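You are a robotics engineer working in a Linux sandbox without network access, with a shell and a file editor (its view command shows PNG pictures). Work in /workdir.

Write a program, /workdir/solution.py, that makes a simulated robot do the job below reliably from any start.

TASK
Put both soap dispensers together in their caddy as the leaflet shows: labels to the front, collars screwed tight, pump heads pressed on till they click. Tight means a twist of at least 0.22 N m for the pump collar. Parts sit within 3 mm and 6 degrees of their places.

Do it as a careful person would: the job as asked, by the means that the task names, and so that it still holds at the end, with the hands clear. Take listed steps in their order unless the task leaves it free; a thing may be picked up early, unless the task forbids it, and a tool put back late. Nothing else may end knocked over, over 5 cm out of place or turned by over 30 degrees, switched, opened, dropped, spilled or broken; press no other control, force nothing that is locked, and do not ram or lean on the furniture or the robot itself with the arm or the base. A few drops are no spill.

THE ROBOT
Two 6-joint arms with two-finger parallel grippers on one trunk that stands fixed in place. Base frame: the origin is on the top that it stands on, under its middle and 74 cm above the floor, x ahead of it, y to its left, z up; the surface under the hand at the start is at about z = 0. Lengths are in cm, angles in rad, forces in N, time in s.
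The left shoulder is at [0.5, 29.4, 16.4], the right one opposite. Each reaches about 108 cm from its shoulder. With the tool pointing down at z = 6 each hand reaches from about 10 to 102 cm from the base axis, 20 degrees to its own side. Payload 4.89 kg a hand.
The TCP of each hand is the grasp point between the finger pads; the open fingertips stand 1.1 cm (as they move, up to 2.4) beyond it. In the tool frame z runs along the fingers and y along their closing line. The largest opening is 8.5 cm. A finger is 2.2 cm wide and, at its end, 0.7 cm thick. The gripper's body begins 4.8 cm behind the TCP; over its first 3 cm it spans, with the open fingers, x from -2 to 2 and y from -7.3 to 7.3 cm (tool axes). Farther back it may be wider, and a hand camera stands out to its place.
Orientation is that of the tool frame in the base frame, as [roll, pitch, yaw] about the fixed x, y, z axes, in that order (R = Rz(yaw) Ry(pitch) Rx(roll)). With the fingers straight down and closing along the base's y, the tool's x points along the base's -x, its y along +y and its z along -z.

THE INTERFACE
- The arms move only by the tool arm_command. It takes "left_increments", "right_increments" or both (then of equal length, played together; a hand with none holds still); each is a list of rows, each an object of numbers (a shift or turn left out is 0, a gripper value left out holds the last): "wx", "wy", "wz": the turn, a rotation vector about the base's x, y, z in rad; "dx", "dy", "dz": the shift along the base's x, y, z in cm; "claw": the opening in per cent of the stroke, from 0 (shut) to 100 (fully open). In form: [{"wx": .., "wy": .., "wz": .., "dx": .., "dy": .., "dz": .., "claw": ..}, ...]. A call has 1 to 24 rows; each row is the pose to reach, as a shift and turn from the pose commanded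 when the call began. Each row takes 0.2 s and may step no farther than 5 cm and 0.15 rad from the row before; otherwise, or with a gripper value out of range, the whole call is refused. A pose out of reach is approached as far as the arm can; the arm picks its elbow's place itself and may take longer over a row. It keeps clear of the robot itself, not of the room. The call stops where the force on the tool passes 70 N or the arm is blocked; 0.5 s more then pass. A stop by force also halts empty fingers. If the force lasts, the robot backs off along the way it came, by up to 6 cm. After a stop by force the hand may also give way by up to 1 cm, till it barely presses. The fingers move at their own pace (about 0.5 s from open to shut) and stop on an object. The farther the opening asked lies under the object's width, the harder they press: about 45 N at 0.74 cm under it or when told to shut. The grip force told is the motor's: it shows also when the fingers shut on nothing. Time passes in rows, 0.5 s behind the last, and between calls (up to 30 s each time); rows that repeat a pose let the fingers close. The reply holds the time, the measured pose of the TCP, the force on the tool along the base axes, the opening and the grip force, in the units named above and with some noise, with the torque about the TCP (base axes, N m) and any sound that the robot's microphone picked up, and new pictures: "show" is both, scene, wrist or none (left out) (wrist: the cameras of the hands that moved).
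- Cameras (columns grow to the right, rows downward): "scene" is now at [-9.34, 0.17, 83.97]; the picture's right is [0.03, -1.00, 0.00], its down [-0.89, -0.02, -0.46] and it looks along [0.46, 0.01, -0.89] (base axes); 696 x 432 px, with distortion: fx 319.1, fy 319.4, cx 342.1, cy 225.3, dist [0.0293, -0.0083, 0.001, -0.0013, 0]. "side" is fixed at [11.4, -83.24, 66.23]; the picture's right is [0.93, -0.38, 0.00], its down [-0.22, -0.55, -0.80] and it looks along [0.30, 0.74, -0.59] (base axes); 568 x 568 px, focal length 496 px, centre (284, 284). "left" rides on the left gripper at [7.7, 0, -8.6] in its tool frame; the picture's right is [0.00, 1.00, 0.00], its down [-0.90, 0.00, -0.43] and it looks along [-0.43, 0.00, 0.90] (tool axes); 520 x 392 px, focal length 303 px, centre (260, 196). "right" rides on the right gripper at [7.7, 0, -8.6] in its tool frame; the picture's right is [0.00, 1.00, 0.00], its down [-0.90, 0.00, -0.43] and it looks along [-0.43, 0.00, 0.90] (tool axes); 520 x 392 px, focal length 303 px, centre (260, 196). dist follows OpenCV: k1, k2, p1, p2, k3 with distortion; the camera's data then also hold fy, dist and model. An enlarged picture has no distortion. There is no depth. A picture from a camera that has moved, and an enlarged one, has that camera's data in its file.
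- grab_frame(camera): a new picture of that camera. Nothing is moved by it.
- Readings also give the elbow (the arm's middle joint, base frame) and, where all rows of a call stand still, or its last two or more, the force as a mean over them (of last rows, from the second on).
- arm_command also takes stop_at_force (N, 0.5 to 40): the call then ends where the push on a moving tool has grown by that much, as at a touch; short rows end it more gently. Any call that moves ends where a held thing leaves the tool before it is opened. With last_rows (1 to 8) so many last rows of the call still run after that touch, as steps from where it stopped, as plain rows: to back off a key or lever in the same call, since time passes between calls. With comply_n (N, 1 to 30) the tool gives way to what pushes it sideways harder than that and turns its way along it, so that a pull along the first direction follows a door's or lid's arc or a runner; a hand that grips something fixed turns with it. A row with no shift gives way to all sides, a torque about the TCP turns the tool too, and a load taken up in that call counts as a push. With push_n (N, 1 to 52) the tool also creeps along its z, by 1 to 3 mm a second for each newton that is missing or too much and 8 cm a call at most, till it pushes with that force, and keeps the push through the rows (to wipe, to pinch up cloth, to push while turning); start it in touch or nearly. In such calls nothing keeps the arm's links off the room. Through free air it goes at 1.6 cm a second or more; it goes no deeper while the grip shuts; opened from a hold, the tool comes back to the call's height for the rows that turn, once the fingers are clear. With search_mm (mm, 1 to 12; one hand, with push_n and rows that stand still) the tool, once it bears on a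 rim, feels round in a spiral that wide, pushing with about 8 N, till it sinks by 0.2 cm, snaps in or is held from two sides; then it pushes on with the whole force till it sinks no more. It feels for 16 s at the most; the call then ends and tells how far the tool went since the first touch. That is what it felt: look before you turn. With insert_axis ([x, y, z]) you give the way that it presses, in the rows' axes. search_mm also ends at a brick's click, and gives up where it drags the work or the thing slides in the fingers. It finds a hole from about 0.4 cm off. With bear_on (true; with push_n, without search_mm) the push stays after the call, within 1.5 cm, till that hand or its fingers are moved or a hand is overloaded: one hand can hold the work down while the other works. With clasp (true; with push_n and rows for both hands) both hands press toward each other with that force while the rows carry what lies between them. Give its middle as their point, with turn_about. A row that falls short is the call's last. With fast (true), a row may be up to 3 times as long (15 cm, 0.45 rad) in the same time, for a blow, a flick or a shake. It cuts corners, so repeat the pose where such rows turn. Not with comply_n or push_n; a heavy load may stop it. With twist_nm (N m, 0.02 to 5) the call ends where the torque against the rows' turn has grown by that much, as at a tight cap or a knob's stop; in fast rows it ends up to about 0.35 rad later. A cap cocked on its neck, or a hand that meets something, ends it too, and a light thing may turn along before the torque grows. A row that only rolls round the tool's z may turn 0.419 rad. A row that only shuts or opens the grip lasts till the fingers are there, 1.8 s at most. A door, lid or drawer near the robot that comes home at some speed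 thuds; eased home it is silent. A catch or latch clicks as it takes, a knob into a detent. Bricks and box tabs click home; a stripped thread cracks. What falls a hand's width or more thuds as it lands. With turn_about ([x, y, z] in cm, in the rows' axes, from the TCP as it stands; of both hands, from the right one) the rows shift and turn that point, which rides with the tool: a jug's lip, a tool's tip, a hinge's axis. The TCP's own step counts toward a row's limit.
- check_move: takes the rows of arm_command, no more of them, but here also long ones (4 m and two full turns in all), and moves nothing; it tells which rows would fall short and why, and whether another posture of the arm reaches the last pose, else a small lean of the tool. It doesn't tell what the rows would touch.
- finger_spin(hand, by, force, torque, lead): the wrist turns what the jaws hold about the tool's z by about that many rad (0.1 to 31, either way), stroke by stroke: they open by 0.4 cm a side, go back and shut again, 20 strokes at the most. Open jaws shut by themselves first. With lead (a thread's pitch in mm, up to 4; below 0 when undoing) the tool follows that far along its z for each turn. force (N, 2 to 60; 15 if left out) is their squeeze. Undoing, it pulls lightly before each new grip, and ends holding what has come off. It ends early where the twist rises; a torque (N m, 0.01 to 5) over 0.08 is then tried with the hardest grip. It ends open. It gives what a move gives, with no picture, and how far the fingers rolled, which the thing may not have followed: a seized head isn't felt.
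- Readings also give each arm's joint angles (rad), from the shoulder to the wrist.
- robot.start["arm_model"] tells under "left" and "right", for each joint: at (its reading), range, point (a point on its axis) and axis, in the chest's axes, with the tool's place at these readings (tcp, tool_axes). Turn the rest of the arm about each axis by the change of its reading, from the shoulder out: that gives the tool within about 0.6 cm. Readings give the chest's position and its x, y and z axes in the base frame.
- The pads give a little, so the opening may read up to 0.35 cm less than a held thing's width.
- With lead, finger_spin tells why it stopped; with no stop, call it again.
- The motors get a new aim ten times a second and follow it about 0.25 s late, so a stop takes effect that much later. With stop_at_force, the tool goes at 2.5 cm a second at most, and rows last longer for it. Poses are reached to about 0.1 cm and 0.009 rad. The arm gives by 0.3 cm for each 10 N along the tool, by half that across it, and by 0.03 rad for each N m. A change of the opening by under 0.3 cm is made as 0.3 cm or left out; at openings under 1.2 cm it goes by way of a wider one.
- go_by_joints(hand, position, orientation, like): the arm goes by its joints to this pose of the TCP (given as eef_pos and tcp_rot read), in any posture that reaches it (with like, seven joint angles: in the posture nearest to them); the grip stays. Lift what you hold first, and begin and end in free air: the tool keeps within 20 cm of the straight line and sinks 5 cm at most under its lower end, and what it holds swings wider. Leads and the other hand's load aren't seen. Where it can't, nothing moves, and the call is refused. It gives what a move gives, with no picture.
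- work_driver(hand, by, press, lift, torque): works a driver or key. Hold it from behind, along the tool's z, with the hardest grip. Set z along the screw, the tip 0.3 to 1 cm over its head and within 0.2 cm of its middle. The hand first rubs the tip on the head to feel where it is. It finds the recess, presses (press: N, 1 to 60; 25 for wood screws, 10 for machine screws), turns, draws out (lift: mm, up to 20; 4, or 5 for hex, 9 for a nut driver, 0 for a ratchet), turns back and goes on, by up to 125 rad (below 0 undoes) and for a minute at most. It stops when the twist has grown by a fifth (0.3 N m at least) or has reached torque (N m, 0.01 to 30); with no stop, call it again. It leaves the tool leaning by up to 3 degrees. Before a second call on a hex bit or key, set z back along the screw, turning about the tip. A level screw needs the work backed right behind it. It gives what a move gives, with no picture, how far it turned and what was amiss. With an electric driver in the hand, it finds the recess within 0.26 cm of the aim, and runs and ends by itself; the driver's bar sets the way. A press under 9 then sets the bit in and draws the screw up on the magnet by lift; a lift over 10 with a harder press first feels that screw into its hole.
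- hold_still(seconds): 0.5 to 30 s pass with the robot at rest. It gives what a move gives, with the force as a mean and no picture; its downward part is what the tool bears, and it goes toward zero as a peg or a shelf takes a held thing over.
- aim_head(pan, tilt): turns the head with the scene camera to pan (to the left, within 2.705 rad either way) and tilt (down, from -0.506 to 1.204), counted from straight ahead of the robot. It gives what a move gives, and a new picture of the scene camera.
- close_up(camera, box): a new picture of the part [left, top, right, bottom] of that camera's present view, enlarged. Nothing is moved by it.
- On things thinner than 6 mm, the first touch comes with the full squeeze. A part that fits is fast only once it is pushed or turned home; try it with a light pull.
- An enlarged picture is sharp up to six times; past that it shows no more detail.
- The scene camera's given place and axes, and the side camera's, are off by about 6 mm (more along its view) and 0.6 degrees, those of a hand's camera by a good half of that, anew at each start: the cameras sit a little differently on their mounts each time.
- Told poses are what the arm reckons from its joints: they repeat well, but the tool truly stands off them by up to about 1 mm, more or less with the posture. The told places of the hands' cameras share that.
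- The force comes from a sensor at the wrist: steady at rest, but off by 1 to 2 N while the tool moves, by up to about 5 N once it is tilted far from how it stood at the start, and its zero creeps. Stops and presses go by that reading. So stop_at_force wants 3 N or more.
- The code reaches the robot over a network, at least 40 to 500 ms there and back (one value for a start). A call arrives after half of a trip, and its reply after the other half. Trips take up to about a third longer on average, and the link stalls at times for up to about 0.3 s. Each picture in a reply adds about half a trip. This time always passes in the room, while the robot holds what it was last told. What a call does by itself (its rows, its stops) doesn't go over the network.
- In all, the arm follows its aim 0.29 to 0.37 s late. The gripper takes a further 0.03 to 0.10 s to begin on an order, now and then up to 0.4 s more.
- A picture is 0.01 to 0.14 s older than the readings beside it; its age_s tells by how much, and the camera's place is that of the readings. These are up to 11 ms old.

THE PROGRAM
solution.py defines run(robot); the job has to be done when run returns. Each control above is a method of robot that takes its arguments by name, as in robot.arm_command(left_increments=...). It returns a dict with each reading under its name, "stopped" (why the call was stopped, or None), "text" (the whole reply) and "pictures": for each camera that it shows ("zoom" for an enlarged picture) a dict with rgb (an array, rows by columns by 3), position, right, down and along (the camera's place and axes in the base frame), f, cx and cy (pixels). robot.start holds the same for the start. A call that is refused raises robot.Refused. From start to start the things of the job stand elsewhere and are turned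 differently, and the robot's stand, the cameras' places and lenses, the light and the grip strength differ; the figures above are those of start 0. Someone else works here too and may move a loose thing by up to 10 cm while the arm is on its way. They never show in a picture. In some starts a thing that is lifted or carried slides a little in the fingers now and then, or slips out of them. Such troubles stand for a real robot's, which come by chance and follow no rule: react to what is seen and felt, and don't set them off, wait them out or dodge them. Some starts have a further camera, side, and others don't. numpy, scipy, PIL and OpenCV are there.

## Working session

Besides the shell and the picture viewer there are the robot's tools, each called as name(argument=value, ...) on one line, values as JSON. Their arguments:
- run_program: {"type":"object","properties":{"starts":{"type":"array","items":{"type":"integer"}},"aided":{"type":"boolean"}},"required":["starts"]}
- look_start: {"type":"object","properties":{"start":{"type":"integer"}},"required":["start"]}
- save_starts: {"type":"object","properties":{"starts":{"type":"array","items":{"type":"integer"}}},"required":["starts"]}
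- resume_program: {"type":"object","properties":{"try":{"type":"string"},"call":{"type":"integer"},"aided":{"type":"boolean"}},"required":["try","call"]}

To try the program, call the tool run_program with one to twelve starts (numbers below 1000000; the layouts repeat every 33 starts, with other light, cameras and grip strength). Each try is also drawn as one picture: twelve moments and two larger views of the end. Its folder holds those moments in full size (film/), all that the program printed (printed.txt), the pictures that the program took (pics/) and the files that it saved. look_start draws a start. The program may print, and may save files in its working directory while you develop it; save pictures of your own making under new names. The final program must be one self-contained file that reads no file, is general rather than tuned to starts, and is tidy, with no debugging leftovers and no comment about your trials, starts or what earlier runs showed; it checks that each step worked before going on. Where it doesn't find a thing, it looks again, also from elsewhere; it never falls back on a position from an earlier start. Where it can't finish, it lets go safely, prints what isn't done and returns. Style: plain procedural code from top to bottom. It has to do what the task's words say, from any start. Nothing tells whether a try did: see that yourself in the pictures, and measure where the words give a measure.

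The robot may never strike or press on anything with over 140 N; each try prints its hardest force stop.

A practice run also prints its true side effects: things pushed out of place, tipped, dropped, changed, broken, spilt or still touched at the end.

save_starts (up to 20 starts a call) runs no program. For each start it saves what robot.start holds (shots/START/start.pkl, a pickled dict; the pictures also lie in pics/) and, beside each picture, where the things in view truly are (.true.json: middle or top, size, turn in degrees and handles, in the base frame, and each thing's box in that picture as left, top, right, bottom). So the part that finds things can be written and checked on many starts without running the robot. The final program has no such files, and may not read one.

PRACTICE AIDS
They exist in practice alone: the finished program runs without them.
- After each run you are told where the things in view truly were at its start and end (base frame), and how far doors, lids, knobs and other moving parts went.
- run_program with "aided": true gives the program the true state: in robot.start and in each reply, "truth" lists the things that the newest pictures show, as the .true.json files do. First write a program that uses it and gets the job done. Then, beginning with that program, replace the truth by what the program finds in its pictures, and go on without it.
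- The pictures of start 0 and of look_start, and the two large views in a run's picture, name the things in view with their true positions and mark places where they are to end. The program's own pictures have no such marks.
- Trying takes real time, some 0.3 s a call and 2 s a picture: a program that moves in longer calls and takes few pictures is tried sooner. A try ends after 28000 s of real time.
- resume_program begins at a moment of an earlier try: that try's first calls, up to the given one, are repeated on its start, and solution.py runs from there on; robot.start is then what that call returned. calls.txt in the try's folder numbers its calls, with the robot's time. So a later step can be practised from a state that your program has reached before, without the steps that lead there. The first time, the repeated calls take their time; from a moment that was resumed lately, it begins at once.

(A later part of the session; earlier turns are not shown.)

```bash
cd /workdir && for d in runs/01[4-9]* runs/02*; do if [ -f $d/log.txt ]; then n=$(grep -c "is fitted" $d/log.txt); s=$(grep "slipped\|not where" $d/log.txt | tr '\n' ' '); echo "$d fitted=$n $s"; fi; done; grep -l "leaves the tool\|left the" runs/*/log.txt | head -30
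```

```text
runs/014_start7 fitted=0 
runs/015_start7 fitted=0 
runs/016_start7 fitted=1 ## 247 s: the caddy is not where it was 
runs/017_start10 fitted=4 ## 343 s: the insert is not where it was seen 
runs/017_start12 fitted=0 
runs/017_start14 fitted=1 
runs/017_start7 fitted=2 
runs/020_start10 fitted=2 ## 222 s: the seal slipped out of the fingers 
runs/020_start12 fitted=12 
runs/020_start3 fitted=4 ## 267 s: the insert is not where it was seen 
runs/020_start7 fitted=12 
runs/021_start0 fitted=7 
runs/021_start5 fitted=0 
runs/021_start8 fitted=0 ## 109 s: the amber bottle is not where it was seen 
runs/021_start9 fitted=1 
runs/023_start16 fitted=2 
runs/023_start24 fitted=1 
runs/023_start26 fitted=2 
runs/023_start28 fitted=1 ## 189 s: the green bottle is not where it was seen 
runs/023_start32 fitted=2 
runs/023_start5 fitted=2 
runs/023_start8 fitted=2 
runs/023_start9 fitted=2 
runs/024_start0 fitted=12 
runs/024_start1 fitted=12 ## 174 s: the green bottle slipped out of the fingers 
runs/024_start10 fitted=12 
runs/024_start11 fitted=11 ## 765 s: the head is not where it was seen 
runs/024_start14 fitted=12 
runs/024_start24 fitted=12 
runs/024_start28 fitted=3 
runs/024_start6 fitted=12 ## 700 s: the sleeve is not where it was seen 
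runs/020_start10/log.txt
runs/024_start1/log.txt
```

```bash
cd /workdir && grep -n -B6 -A30 "slipped" runs/024_start1/log.txt | cut -c1-230 | head -70; cat runs/024_start1/printed.txt | tail; grep -n -B8 -A3 "not where" runs/024_start6/log.txt | cut -c1-230
```

```text
125-107 165s L travel<hover_over<grasp<fetch n2  p[34.37 25.93 17.51] tilt0 yaw-7 gap7.44 g0 F[0.1 0.1 0.2]  
126-    plan 2 left cost-1.6 gap7.4 directTrue nearTrue p[34.35 25.97  8.51] z[-0. -0. -1.] y[ 0.11  0.99 -0.  ]
127-108 170s L feel<grasp<fetch<install n19 {'stop_at_force': 8} p[34.38 26.01  8.5 ] tilt0 yaw-7 gap7.44 g0 F[ 0.4 -0.8 -0.2]  
128-109 172s L set_gap<take_hold<grasp<fetch n1  p[34.37 26.01  8.53] tilt0 yaw-7 gap5.40 g26 F[0.2 0.4 1.5]  
129-110 173s L glide<rise<lift<fetch n2  p[34.36 26.   11.72] tilt0 yaw-7 gap5.40 g26 F[-0.2 -0.6 -2.1]  
130-111 174s L glide<lift<fetch<install n2  p[34.33 25.99 15.69] tilt0 yaw-7 gap4.44 g0 F[ 1.3 -0.2  0.1] STOP stopped in row 2 (left hand): the held thing left the tool 
131:## 174 s: the green bottle slipped out of the fingers
132-113 178s L park<travel<overview<survey n11  p[40.97 27.99 54.02] tilt0 yaw0 gap8.52 g0 F[ 0.1 -0.3 -0.4]  
133-115 181s R travel<overview<survey<next_part n11  p[32.98 -9.87 35.24] tilt22 yaw-1 gap8.52 g0 F[ 0.1  0.4 -0.6]  
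134-116 R grab_frame look<overview<survey<next_part
135-118 183s R travel<overview<survey<next_part n6  p[ 42.24 -24.94  34.9 ] tilt26 yaw-2 gap8.52 g0 F[-0.7  0.3 -0.1]  
136-119 R grab_frame look<overview<survey<next_part
137-121 186s R travel<overview<survey<next_part n6  p[ 43.03 -41.91  35.25] tilt22 yaw-1 gap8.52 g0 F[-0.8  0.9  0.4]  
138-122 R grab_frame look<overview<survey<next_part
139-124 189s R park<travel<overview<survey n5  p[ 39.92 -46.    41.95] tilt0 yaw-0 gap8.52 g0 F[-0.8  0.6 -0.3]  
140-126 193s L travel<overview<survey<next_part n13  p[45.81 28.66 35.26] tilt42 yaw15 gap8.52 g0 F[-0.9 -1.6  1. ]  
141-127 L grab_frame look<overview<survey<next_part
142-129 195s L travel<overview<survey<next_part n6  p[30.44 20.54 35.11] tilt33 yaw8 gap8.52 g0 F[ 0.9 -1.8  1.7]  
143-130 L grab_frame look<overview<survey<next_part
144-132 198s L travel<overview<survey<next_part n5  p[38.54  6.39 35.06] tilt24 yaw-1 gap8.52 g0 F[ 0.7 -0.1  1.7]  
145-133 L grab_frame look<overview<survey<next_part
146-     pump board 0.50 at[ 36.02 -14.97  -0.  ] tilt0.0 yaw-180 err[ 0.02  0.03 -0.  ] truetilt0 dyaw0
147-     caddy 0.31 at[34.04 10.06  0.  ] tilt0.0 yaw180 err[0.04 0.06 0.  ] truetilt0 dyaw-0
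148-     bottle board 0.66 at[32.48 32.41 -0.  ] tilt0.0 yaw179
149-     leaflet 0.43 at[60.   8.1  0. ] tilt0.0 yaw177 err[ 0.2   0.1  -0.05] truetilt0 dyaw0
150-     basket 0.33 at[ 37.   -45.23  -0.  ] tilt0.0 yaw180
151-     amber bottle 0.46 at[34.13 14.64  0.8 ] tilt0.0 yaw180 err[ 0.03  0.04 -0.05] truetilt0 dyaw-0
152-     green bottle 0.32 at[34.53 29.13  3.66] tilt90.0 yaw175 err[ 0.06  0.01 -0.04] truetilt90 dyaw-86
153-     insert 0.50 at[ 43.56 -19.49   1.4 ] tilt0.0 yaw180 err[0.06 0.01 0.  ] truetilt0 dyaw-0
154-     insert 0.46 at[ 43.52 -10.49   1.4 ] tilt0.0 yaw179 err[0.02 0.01 0.  ] truetilt0 dyaw-1
155-     head 0.44 at[ 36.01 -19.45   1.  ] tilt0.0 yaw-179 err[ 0.08  0.04 -0.  ] truetilt0 dyaw1
156-     head 0.43 at[ 36.05 -10.47   1.  ] tilt0.0 yaw-180 err[ 0.12  0.03 -0.  ] truetilt0 dyaw0
157-     collar 0.57 at[27.99 -6.97  1.  ] tilt0.0 yaw2 err[-0.01  0.03 -0.  ] truetilt0 dyaw-178
158-     collar 0.48 at[ 26.79 -22.15   1.  ] tilt0.0 yaw-5 err[-0.01  0.05 -0.  ] truetilt0 dyaw-166
159-     seal 0.52 at[44.61 14.63 -0.  ] tilt0.0 yaw-0 err[ 0.01  0.03 -0.  ] truetilt0 dyaw3
160-     seal 0.39 at[42.96 38.22  0.61] tilt40.4 yaw-1 err[0.02 0.1  0.01] truetilt44 dyaw-22
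161-     sleeve 0.34 at[33.03 -2.35 -0.  ] tilt0.0 yaw-0 err[ 0.03  0.05 -0.  ] truetilt0 dyaw150
174 s: the green bottle slipped out of the fingers
376-## 688 s: the sleeve is fitted (amber bottle)
377-===== install [('sleeve', 'green bottle')] call 310 cpu 56 real 1166
378-312 695s R park<travel<hover_over<grasp n20  p[ 42.96 -43.58  41.78] tilt0 yaw1 gap8.53 g0 F[ 0.2  0.2 -0.6]  
379-313 696s R park<travel<hover_over<grasp n2  p[ 40.03 -45.95  42.  ] tilt0 yaw0 gap8.53 g0 F[0.1 0.7 0. ]  
380-315 700s L travel<hover_over<grasp<fetch n14  p[41.33 55.62  6.01] tilt62 yaw22 gap2.88 g0 F[1.3 0.6 0. ]  
381-    plan 1 left cost13.2 gap2.9 directFalse nearFalse p[36.41 53.74  3.17] z[-0.82 -0.32 -0.47] y[-0.36  0.93 -0.  ]
382-316 L close_up look<grasp<fetch<install
383-    recognise sleeve 0.15 at[34.17 54.36  2.08] tilt85.3 yaw-86 err[ -0.88  29.27 -11.27] truetilt0 dyaw53
384:## 700 s: the sleeve is not where it was seen
385-317 702s L back_off n3  p[46.28 57.58  8.81] tilt62 yaw22 gap2.88 g0 F[ 1.  -0.3 -0.3]  
386-319 706s L park<travel<overview<survey n14  p[39.96 45.98 41.97] tilt0 yaw-0 gap8.53 g0 F[ 0.1  0.7 -0.7]  
387-321 709s R travel<overview<survey<next_part n11  p[32.92 -9.95 35.19] tilt22 yaw-2 gap8.53 g0 F[ 1.  -0.6  0. ]  
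```

```bash
cd /workdir && grep -n -B8 -A32 "slipped" runs/020_start10/log.txt | cut -c1-200 | grep -v "grab_frame\|overview" | head -50; grep -h "    grip \[" runs/024_*/log.txt | cut -c1-170 | sort -k8,8 | awk '{print}' | sed 's/at\[[^]]*\]//' | head -100
```

```text
142-90 213s R travel<grasp<fetch<install n14  p[26.09 37.98  8.8 ] tilt0 yaw30 gap4.24 g0 F[0.2 0.  0.6]  
143-91 R close_up look<grasp<fetch<install
144-    recognise seal 0.64 at[26.02 37.85  0.  ] tilt0.0 yaw3 err[ 0.02 -0.05  0.  ] truetilt0 dyaw-169
145-    plan 138 right cost0.5 gap4.2 directTrue p[26.02 37.85  2.8 ] z[-0.  0. -1.] y[-0.55  0.84  0.  ]
146-92 216s R grasp<fetch<install n1  p[26.1  37.84  8.78] tilt0 yaw33 gap4.24 g0 F[-0.5 -0.8  0.3]  
147-93 219s R feel<grasp<fetch<install n14 {'stop_at_force': 8} p[25.99 37.87  2.86] tilt0 yaw33 gap4.24 g0 F[ 0.5 -0.3  0.5]  
148-94 221s R set_gap<take_hold<grasp<fetch n1  p[25.94 37.82  2.9 ] tilt0 yaw33 gap2.76 g20 F[0.  0.6 3.1]  
149-95 222s R glide<rise<lift<fetch n1  p[25.98 37.85  3.81] tilt0 yaw33 gap2.16 g0 F[ 0.  -0.3 -0.5] STOP stopped in row 1 (right hand): the held thing left the tool 
150:## 222 s: the seal slipped out of the fingers
151-96 224s R back_off n3  p[25.97 37.84  9.84] tilt0 yaw33 gap2.16 g0 F[-0.2  0.   0.1]  
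154-     pump board 0.59 at[ 30.99 -29.93  -0.  ] tilt0.0 yaw180
155-     caddy 0.53 at[28.42 -4.44 -0.  ] tilt0.0 yaw-169 err[-0.08 -0.04 -0.  ] truetilt0 dyaw0
156-     bottle board 0.69 at[30.02 19.06 -0.  ] tilt0.0 yaw180 err[ 0.02  0.06 -0.2 ] truetilt0 dyaw-0
157-     leaflet 0.47 at[53.72 -7.37  0.  ] tilt0.0 yaw178
158-     basket 0.30 at[ 32.03 -60.    -0.  ] tilt0.0 yaw179
159-     green bottle 0.50 at[29.37 -9.03  0.8 ] tilt0.0 yaw-169 err[ 0.07 -0.03 -0.05] truetilt0 dyaw0
160-     amber bottle 0.49 at[27.55 -0.06  0.8 ] tilt0.0 yaw-169 err[-0.05 -0.06 -0.05] truetilt0 dyaw0
161-    spare seal 0.15 at[ 39.5  -14.97   0.  ] tilt0.0 yaw-0 err[ 10.4  -37.37  -1.  ] truetilt0 dyaw159
162-    cpu 35 corr {'left': array([-0.25,  0.1 , -0.26, -0.16, -0.02, -0.1 ]), 'right': array([-0.19,  0.23, -0.06, -0.03, -0.01, -0.24])}
163-## 230 s: the right arm was held up on its way
165-     pump board 0.59 at[ 30.99 -29.93  -0.  ] tilt0.0 yaw180
166-     caddy 0.53 at[28.42 -4.44 -0.  ] tilt0.0 yaw-169 err[-0.08 -0.04 -0.  ] truetilt0 dyaw0
167-     bottle board 0.69 at[30.02 19.06 -0.  ] tilt0.0 yaw180 err[ 0.02  0.06 -0.2 ] truetilt0 dyaw-0
168-     leaflet 0.47 at[53.72 -7.37  0.  ] tilt0.0 yaw178
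169-     basket 0.30 at[ 32.03 -60.    -0.  ] tilt0.0 yaw179
170-     green bottle 0.50 at[29.37 -9.03  0.8 ] tilt0.0 yaw-169 err[ 0.07 -0.03 -0.05] truetilt0 dyaw0
171-     amber bottle 0.49 at[27.55 -0.06  0.8 ] tilt0.0 yaw-169 err[-0.05 -0.06 -0.05] truetilt0 dyaw0
172-    cpu 35 corr {'left': array([-0.25,  0.1 , -0.26, -0.16, -0.02, -0.1 ]), 'right': array([-0.19,  0.23, -0.06, -0.03, -0.01, -0.24])}
173-## 231 s: the right arm was held up on its way
175-     pump board 0.59 at[ 30.99 -29.93  -0.  ] tilt0.0 yaw180
176-     caddy 0.53 at[28.42 -4.44 -0.  ] tilt0.0 yaw-169 err[-0.08 -0.04 -0.  ] truetilt0 dyaw0
177-     bottle board 0.69 at[30.02 19.06 -0.  ] tilt0.0 yaw180 err[ 0.02  0.06 -0.2 ] truetilt0 dyaw-0
178-     leaflet 0.47 at[53.72 -7.37  0.  ] tilt0.0 yaw178
179-     basket 0.30 at[ 32.03 -60.    -0.  ] tilt0.0 yaw179
180-     green bottle 0.50 at[29.37 -9.03  0.8 ] tilt0.0 yaw-169 err[ 0.07 -0.03 -0.05] truetilt0 dyaw0
181-     amber bottle 0.49 at[27.55 -0.06  0.8 ] tilt0.0 yaw-169 err[-0.05 -0.06 -0.05] truetilt0 dyaw0
182-    cpu 36 corr {'left': array([-0.25,  0.1 , -0.26, -0.16, -0.02, -0.1 ]), 'right': array([-0.19,  0.23, -0.06, -0.03, -0.01, -0.24])}
    grip [ 4.4  -0.04  0.43] axis [-1.    0.   -0.01] green bottle 0.42  tilt89.2 yaw-90 err[-0.05  0.29  0.13] truetilt90 dyaw-15
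    grip [ 0.   -0.07  3.27] axis [-0.    0.01 -1.  ] head 0.33  tilt0.3 yaw179 err[ 0.04 -0.01 -0.08] truetilt1 dyaw1
    grip [ 0.02 -0.08  3.27] axis [-0.    0.01 -1.  ] head 0.36  tilt0.2 yaw179 err[ 0.09 -0.06  0.  ] truetilt0 dyaw0
    grip [ 0.03 -0.07  3.28] axis [-0.    0.01 -1.  ] head 0.41  tilt0.3 yaw179 err[-0.01 -0.03  0.02] truetilt0 dyaw0
    grip [ 0.03 -0.08  3.27] axis [-0.    0.01 -1.  ] head 0.37  tilt0.3 yaw180 err[ 0.   -0.06  0.02] truetilt0 dyaw1
    grip [-0.04 -0.05  7.54] axis [ 0.    0.01 -1.  ] green bottle 0.45  tilt0.0 yaw-169 err[0.14 0.   0.12] truetilt0 dyaw0
    grip [-0.05 -0.01  7.57] axis [ 0.    0.01 -1.  ] green bottle 0.39  tilt0.4 yaw-178 err[-0.03 -0.05  0.  ] truetilt0 dyaw-0
    grip [-0.1   0.09  3.3 ] axis [-0.    0.01 -1.  ] head 0.41  tilt0.3 yaw-173 err[ 0.15  0.09 -0.19] truetilt2 dyaw-0
    grip [ 0.02  0.05 12.98] axis [-0.   -0.01 -1.  ] insert 0.22  tilt0.1 yaw-151 err[0.07 0.13 0.07] truetilt0 dyaw3
    grip [ 0.09 -0.04  2.54] axis [-0.   -0.01 -1.  ] seal 0.49  tilt0.2 yaw-46 err[-0.11 -0.02 -0.01] truetilt0 dyaw35
    grip [-0.03  0.03  2.59] axis [ 0.   -0.01 -1.  ] collar 0.62  tilt0.2 yaw15 err[-0.07  0.08 -0.02] truetilt0 dyaw-157
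    grip [-0.04 -0.02  3.25] axis [ 0.   -0.01 -1.  ] head 0.50  tilt0.1 yaw-177 err[ 0.06 -0.01 -0.21] truetilt1 dyaw0
    grip [-0.13  0.1   7.54] axis [ 0.   -0.01 -1.  ] amber bottle 0.39  tilt0.2 yaw-178 err[ 0.08 -0.1  -0.01] truetilt0 dyaw-1
    grip [-0.14  0.09  7.57] axis [ 0.   -0.01 -1.  ] amber bottle 0.46  tilt0.3 yaw-178 err[ 0.08 -0.01  0.04] truetilt0 dyaw-0
    grip [0.07 0.08 2.65] axis [ 0.   -0.01 -1.  ] seal 0.24  tilt0.2 yaw-43 err[-0.01  0.03  0.03] truetilt0 dyaw-116
    grip [-0.03  0.06  2.58] axis [-0.18 -0.   -0.98] seal 0.27  tilt4.5 yaw-44 err[ 0.07 -0.01  0.02] truetilt6 dyaw-122
    grip [-0.   -0.05  3.21] axis [-0.01 -0.   -1.  ] head 0.46  tilt0.1 yaw178 err[0.07 0.02 0.01] truetilt0 dyaw-1
    grip [-0.01 -0.06  3.22] axis [-0.01 -0.   -1.  ] head 0.36  tilt0.2 yaw179 err[ 0.08 -0.06 -0.07] truetilt0 dyaw-1
    grip [-0.02 -0.03  2.69] axis [-0.01 -0.   -1.  ] sleeve 0.43  tilt0.1 yaw3 err[-0.01 -0.01  0.  ] truetilt1 dyaw-7
    grip [-0.11 -0.04  3.28] axis [-0.01 -0.   -1.  ] head 0.36  tilt0.2 yaw179 err[ 0.22  0.06 -0.3 ] truetilt5 dyaw-2
    grip [-0.16  0.08  7.51] axis [-0.02 -0.   -1.  ] green bottle 0.42  tilt0.3 yaw-180 err[ 0.25  0.09 -0.05] truetilt1 dyaw0
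    grip [-0.16  0.09  7.51] axis [-0.02 -0.   -1.  ] green bottle 0.38  tilt1.4 yaw-179 err[0.21 0.02 0.01] truetilt0 dyaw-0
    grip [0.02 0.06 2.61] axis [-0.01  0.   -1.  ] seal 0.30  tilt0.4 yaw-45 err[0.05 0.01 0.11] truetilt5 dyaw-30
    grip [0.08 0.1  2.62] axis [-0.01 -0.   -1.  ] seal 0.40  tilt0.2 yaw-31 err[-0.04  0.04 -0.05] truetilt0 dyaw26
    grip [0.13 0.05 7.54] axis [-0.01  0.   -1.  ] amber bottle 0.43  tilt0.1 yaw163 err[-0.01 -0.   -0.  ] truetilt0 dyaw-1
    grip [-3.5   0.03  6.64] axis [ 0.5   0.   -0.87] green bottle 0.45  tilt0.3 yaw-178 err[ 0.16 -0.11 -0.02] truetilt0 dyaw0
    grip [ 0.   -0.03  7.52] axis [-0.  0. -1.] green bottle 0.36  tilt0.1 yaw179 err[0.01 0.12 0.02] truetilt0 dyaw-0
    grip [ 0.01 -0.05  2.77] axis [-0.  0. -1.] sleeve 0.51  tilt0.3 yaw-4 err[-0.07 -0.05  0.  ] truetilt0 dyaw3
    grip [ 0.04 -0.02  2.61] axis [-0.  0. -1.] collar 0.60  tilt0.3 yaw14 err[ 0.05  0.12 -0.  ] truetilt0 dyaw178
    grip [ 0.06 -0.07 13.04] axis [-0.  0. -1.] insert 0.23  tilt0.3 yaw-139 err[ 0.02 -0.03 -0.03] truetilt0 dyaw-0
    grip [ 0.27 -0.04  2.88] axis [-0.26  0.   -0.96] sleeve 0.52  tilt0.2 yaw49 err[0.02 0.03 0.01] truetilt0 dyaw74
    grip [ 6.02 -0.03  4.03] axis [-0.87  0.   -0.5 ] green bottle 0.49  tilt89.9 yaw-61 err[-0.01  0.07 -0.13] truetilt90 dyaw-1
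    grip [-0.03  0.01  3.27] axis [ 0.  0. -1.] head 0.47  tilt0.2 yaw179 err[ 0.1   0.08 -0.03] truetilt0 dyaw0
    grip [-0.05  0.05  2.61] axis [ 0.  0. -1.] collar 0.55  tilt0.0 yaw31 err[ 0.12 -0.02  0.03] truetilt0 dyaw-174
    grip [-0.07  0.01  3.29] axis [ 0.  0. -1.] head 0.38  tilt0.1 yaw178 err[ 0.14  0.05 -0.12] truetilt1 dyaw0
    grip [-0.07  0.04  2.63] axis [ 0.  0. -1.] collar 0.45  tilt0.2 yaw31 err[ 0.1  -0.06  0.02] truetilt0 dyaw-174
    grip [-0.07 -0.05  2.56] axis [ 0.  0. -1.] seal 0.28  tilt0.3 yaw-33 err[-0.08 -0.02 -0.03] truetilt0 dyaw-169
    grip [-0.08  0.01 12.93] axis [ 0.01  0.   -1.  ] insert 0.14  tilt0.2 yaw179 err[0.05 0.11 0.01] truetilt0 dyaw-0
    grip [-0.08  0.03  2.64] axis [ 0.  0. -1.] collar 0.49  tilt0.1 yaw31 err[ 0.09 -0.07 -0.04] truetilt0 dyaw-174
    grip [-0.1   0.02  2.74] axis [ 0.  0. -1.] sleeve 0.48  tilt0.1 yaw-15 err[-0.03  0.04  0.  ] truetilt0 dyaw32
    grip [-0.17  0.08  2.65] axis [ 0.  0. -1.] collar 0.51  tilt0.3 yaw19 err[ 0.03  0.01 -0.03] truetilt0 dyaw175
    grip [-0.18  0.08  2.66] axis [ 0.01  0.   -1.  ] collar 0.55  tilt0.5 yaw19 err[ 0.12  0.03 -0.04] truetilt2 dyaw175
    grip [-0.33  0.03  7.35] axis [ 0.01  0.   -1.  ] amber bottle 0.31  tilt0.2 yaw180 err[ 0.04 -0.28  0.16] truetilt1 dyaw-0
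    grip [-0.34  0.03  7.35] axis [ 0.  0. -1.] amber bottle 0.35  tilt0.3 yaw180 err[-0.01 -0.26  0.12] truetilt1 dyaw-0
    grip [-0.37 -0.04  2.7 ] axis [-0.  0. -1.] sleeve 0.54  tilt0.2 yaw-1 err[ 0.07  0.16 -0.03] truetilt1 dyaw138
    grip [0.03 0.09 2.72] axis [ 0.01  0.   -1.  ] collar 0.51  tilt0.3 yaw13 err[ 0.06  0.02 -0.07] truetilt0 dyaw177
    grip [0.06 0.07 2.58] axis [ 0.  0. -1.] seal 0.25  tilt0.2 yaw-11 err[-0.01  0.03  0.01] truetilt0 dyaw134
    grip [0.06 0.09 2.69] axis [ 0.01  0.   -1.  ] collar 0.47  tilt0.2 yaw13 err[ 0.17  0.02 -0.01] truetilt0 dyaw177
    grip [0.06 0.09 2.71] axis [ 0.01  0.   -1.  ] collar 0.48  tilt0.1 yaw14 err[ 0.05  0.12 -0.02] truetilt0 dyaw178
    grip [ 4.93 -0.06  5.59] axis [-0.71  0.01 -0.71] green bottle 0.52  tilt89.9 yaw-167 err[ 0.08 -0.01 -0.12] truetilt90 dyaw73
    grip [ 0.01 -0.01  3.23] axis [-0. -0. -1.] head 0.18  tilt0.2 yaw178 err[ 0.1  -0.16 -0.05] truetilt1 dyaw10
    grip [ 0.01 -0.02  3.23] axis [-0. -0. -1.] head 0.25  tilt0.3 yaw177 err[ 0.16 -0.17  0.04] truetilt1 dyaw9
    grip [ 0.02 -0.05  3.25] axis [-0. -0. -1.] head 0.49  tilt0.3 yaw-171 err[-0.04 -0.08 -0.08] truetilt0 dyaw-1
    grip [ 0.03 -0.03  3.28] axis [-0.01 -0.   -1.  ] head 0.41  tilt0.1 yaw-178 err[-0.02 -0.08 -0.01] truetilt0 dyaw1
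    grip [ 0.03 -0.04  2.61] axis [-0. -0. -1.] collar 0.57  tilt0.1 yaw14 err[-0.08  0.1  -0.04] truetilt1 dyaw170
    grip [ 0.03 -0.05  2.72] axis [-0. -0. -1.] sleeve 0.57  tilt0.1 yaw11 err[-0.03 -0.07  0.03] truetilt0 dyaw83
    grip [ 0.03 -0.05  3.24] axis [-0. -0. -1.] head 0.46  tilt0.1 yaw-171 err[-0.05 -0.03 -0.05] truetilt0 dyaw-0
    grip [ 0.05 -0.03  2.59] axis [-0. -0. -1.] collar 0.59  tilt0.1 yaw14 err[-0.03  0.1   0.04] truetilt0 dyaw170
    grip [ 0.05 -0.04 13.06] axis [-0. -0. -1.] insert 0.25  tilt0.3 yaw-139 err[ 0.02 -0.01 -0.04] truetilt0 dyaw2
    grip [ 0.06  0.01 12.96] axis [-0.01 -0.   -1.  ] insert 0.27  tilt0.2 yaw-136 err[0.01 0.13 0.04] truetilt0 dyaw-1
    grip [-0.   -0.03  2.57] axis [ 0. -0. -1.] collar 0.55  tilt0.2 yaw2 err[ 0.09  0.06 -0.02] truetilt0 dyaw97
    grip [-0.01  0.01  2.62] axis [ 0. -0. -1.] seal 0.57  tilt0.2 yaw-34 err[ 0.09 -0.1   0.01] truetilt0 dyaw159
    grip [-0.01  0.1   7.43] axis [ 0. -0. -1.] green bottle 0.37  tilt0.1 yaw-180 err[-0.13  0.09  0.12] truetilt0 dyaw0
    grip [-0.03  0.03 12.99] axis [ 0. -0. -1.] insert 0.32  tilt0.4 yaw-149 err[ 0.03 -0.11  0.01] truetilt0 dyaw-3
    grip [-0.07  0.05 13.05] axis [ 0. -0. -1.] insert 0.27  tilt0.1 yaw-180 err[ 0.02 -0.02  0.03] truetilt0 dyaw-2
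    grip [-0.08  0.07 12.99] axis [ 0. -0. -1.] insert 0.19  tilt0.3 yaw-165 err[ 0.09  0.04 -0.  ] truetilt0 dyaw3
    grip [-0.12  0.1  13.01] axis [ 0.01 -0.   -1.  ] insert 0.15  tilt0.4 yaw-178 err[0.17 0.04 0.04] truetilt0 dyaw-3
    grip [-0.14  0.01  2.6 ] axis [-0. -0. -1.] collar 0.53  tilt0.4 yaw26 err[ 0.03 -0.07 -0.02] truetilt0 dyaw-175
    grip [-0.15  0.02  2.62] axis [ 0. -0. -1.] collar 0.52  tilt0.3 yaw26 err[ 0.02 -0.12 -0.05] truetilt0 dyaw-176
    grip [-0.35  0.03  7.28] axis [ 0. -0. -1.] amber bottle 0.37  tilt0.2 yaw180 err[ 0.02 -0.28  0.26] truetilt0 dyaw-0
    grip [-0.36  0.02  7.35] axis [ 0.01 -0.   -1.  ] amber bottle 0.32  tilt0.1 yaw180 err[ 0.02 -0.27  0.19] truetilt1 dyaw-0
    grip [0.03 0.03 2.69] axis [ 0. -0. -1.] sleeve 0.63  tilt0.1 yaw0 err[-0.04  0.16  0.06] truetilt0 dyaw143
    grip [0.03 0.05 7.5 ] axis [-0. -0. -1.] green bottle 0.38  tilt0.4 yaw-179 err[0.01 0.03 0.13] truetilt0 dyaw1
    grip [0.03 0.07 7.48] axis [ 0.01 -0.   -1.  ] amber bottle 0.48  tilt0.2 yaw-178 err[0.16 0.02 0.08] truetilt0 dyaw0
    grip [0.54 0.06 2.68] axis [ 0. -0. -1.] seal 0.38  tilt0.3 yaw12 err[-0.02  0.04  0.07] truetilt0 dyaw-71
    grip [-0.    0.02  7.56] axis [ 0.01 -0.01 -1.  ] amber bottle 0.47  tilt0.4 yaw180 err[0.02 0.02 0.06] truetilt0 dyaw-0
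    grip [6.84 0.04 2.17] axis [-0.97 -0.01 -0.25] green bottle 0.50  tilt90.1 yaw45 err[ 0.02 -0.    0.  ] truetilt90 dyaw-124
    grip [4.93 0.08 5.49] axis [-0.71 -0.01 -0.71] green bottle 0.51  tilt89.9 yaw-66 err[-0.05  0.1  -0.  ] truetilt90 dyaw33
    grip [0.71 0.04 2.99] axis [-0.28  0.01 -0.96] head 0.45  tilt0.4 yaw-178 err[-0.08  0.09  0.25] truetilt2 dyaw-1
    grip [0.71 0.04 2.99] axis [-0.28  0.01 -0.96] head 0.46  tilt0.4 yaw-179 err[-0.06  0.13  0.18] truetilt1 dyaw-1
    grip [0.71 0.04 2.99] axis [-0.28  0.01 -0.96] head 0.47  tilt1.0 yaw-179 err[0.01 0.11 0.26] truetilt1 dyaw-1
    grip [0.71 0.05 2.99] axis [-0.28  0.01 -0.96] head 0.47  tilt1.8 yaw-175 err[-0.06  0.13  0.2 ] truetilt0 dyaw-1
    grip [-0.    0.07  3.31] axis [-0.    0.01 -1.  ] head 0.42  tilt0.2 yaw-174 err[ 0.05  0.14 -0.02] truetilt0 dyaw-0
    grip [-0.01  0.14 13.03] axis [-0.   -0.01 -1.  ] insert 0.17  tilt0.2 yaw-176 err[ 0.04  0.13 -0.  ] truetilt0 dyaw-1
    grip [-0.02 -0.04  2.65] axis [-0.    0.01 -1.  ] collar 0.56  tilt0.2 yaw17 err[ 0.08  0.08 -0.03] truetilt0 dyaw176
    grip [-0.02 -0.06  2.63] axis [-0.01 -0.01 -1.  ] seal 0.49  tilt0.4 yaw-14 err[ 0.1   0.06 -0.02] truetilt0 dyaw156
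    grip [-0.09  0.11  7.54] axis [-0.   -0.01 -1.  ] amber bottle 0.36  tilt0.4 yaw-178 err[ 0.03 -0.07  0.38] truetilt1 dyaw-0
    grip [-0.1  -0.03 13.05] axis [-0.    0.01 -1.  ] insert 0.28  tilt0.1 yaw-164 err[ 0.08 -0.1  -0.  ] truetilt0 dyaw-4
    grip [-0.12  0.09  7.55] axis [-0.   -0.01 -1.  ] amber bottle 0.39  tilt0.3 yaw-178 err[-0.   -0.03  0.48] truetilt1 dyaw-1
    grip [-0.64 -0.08  2.78] axis [-0.    0.01 -1.  ] sleeve 0.58  tilt0.2 yaw16 err[ 0.04 -0.08 -0.03] truetilt1 dyaw154
    grip [0.17 0.1  3.63] axis [-0.   -0.01 -1.  ] head 0.40  tilt0.1 yaw179 err[ 0.16  0.09 -0.05] truetilt0 dyaw0
    grip [0.18 0.1  3.61] axis [-0.   -0.01 -1.  ] head 0.51  tilt0.1 yaw-179 err[0.11 0.08 0.  ] truetilt0 dyaw0
    grip [-0.    0.09  7.52] axis [-0. -0. -1.] green bottle 0.32  tilt0.1 yaw-166 err[-0.05 -0.02  0.13] truetilt0 dyaw-1
    grip [-0.   -0.03  2.68] axis [-0. -0. -1.] sleeve 0.58  tilt0.1 yaw3 err[-0.04 -0.02  0.04] truetilt0 dyaw-6
    grip [-0.   -0.04  2.57] axis [-0.  0. -1.] collar 0.49  tilt0.1 yaw16 err[-0.01  0.03 -0.08] truetilt0 dyaw-70
    grip [-0.01  0.   13.05] axis [-0.  0. -1.] insert 0.23  tilt0.1 yaw-136 err[ 0.02  0.11 -0.03] truetilt0 dyaw1
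    grip [-0.01  0.04 12.95] axis [-0. -0. -1.] insert 0.15  tilt0.4 yaw-147 err[0.13 0.04 0.01] truetilt0 dyaw-0
    grip [-0.01  0.05  7.57] axis [-0. -0. -1.] green bottle 0.35  tilt0.1 yaw162 err[-0.03  0.06 -0.  ] truetilt0 dyaw0
    grip [-0.01  0.07  2.65] axis [-0.  0. -1.] sleeve 0.45  tilt0.0 yaw22 err[0.08 0.07 0.04] truetilt0 dyaw88
    grip [-0.01 -0.03  2.68] axis [-0. -0. -1.] sleeve 0.51  tilt0.2 yaw4 err[-0.06 -0.06 -0.03] truetilt1 dyaw-7
```

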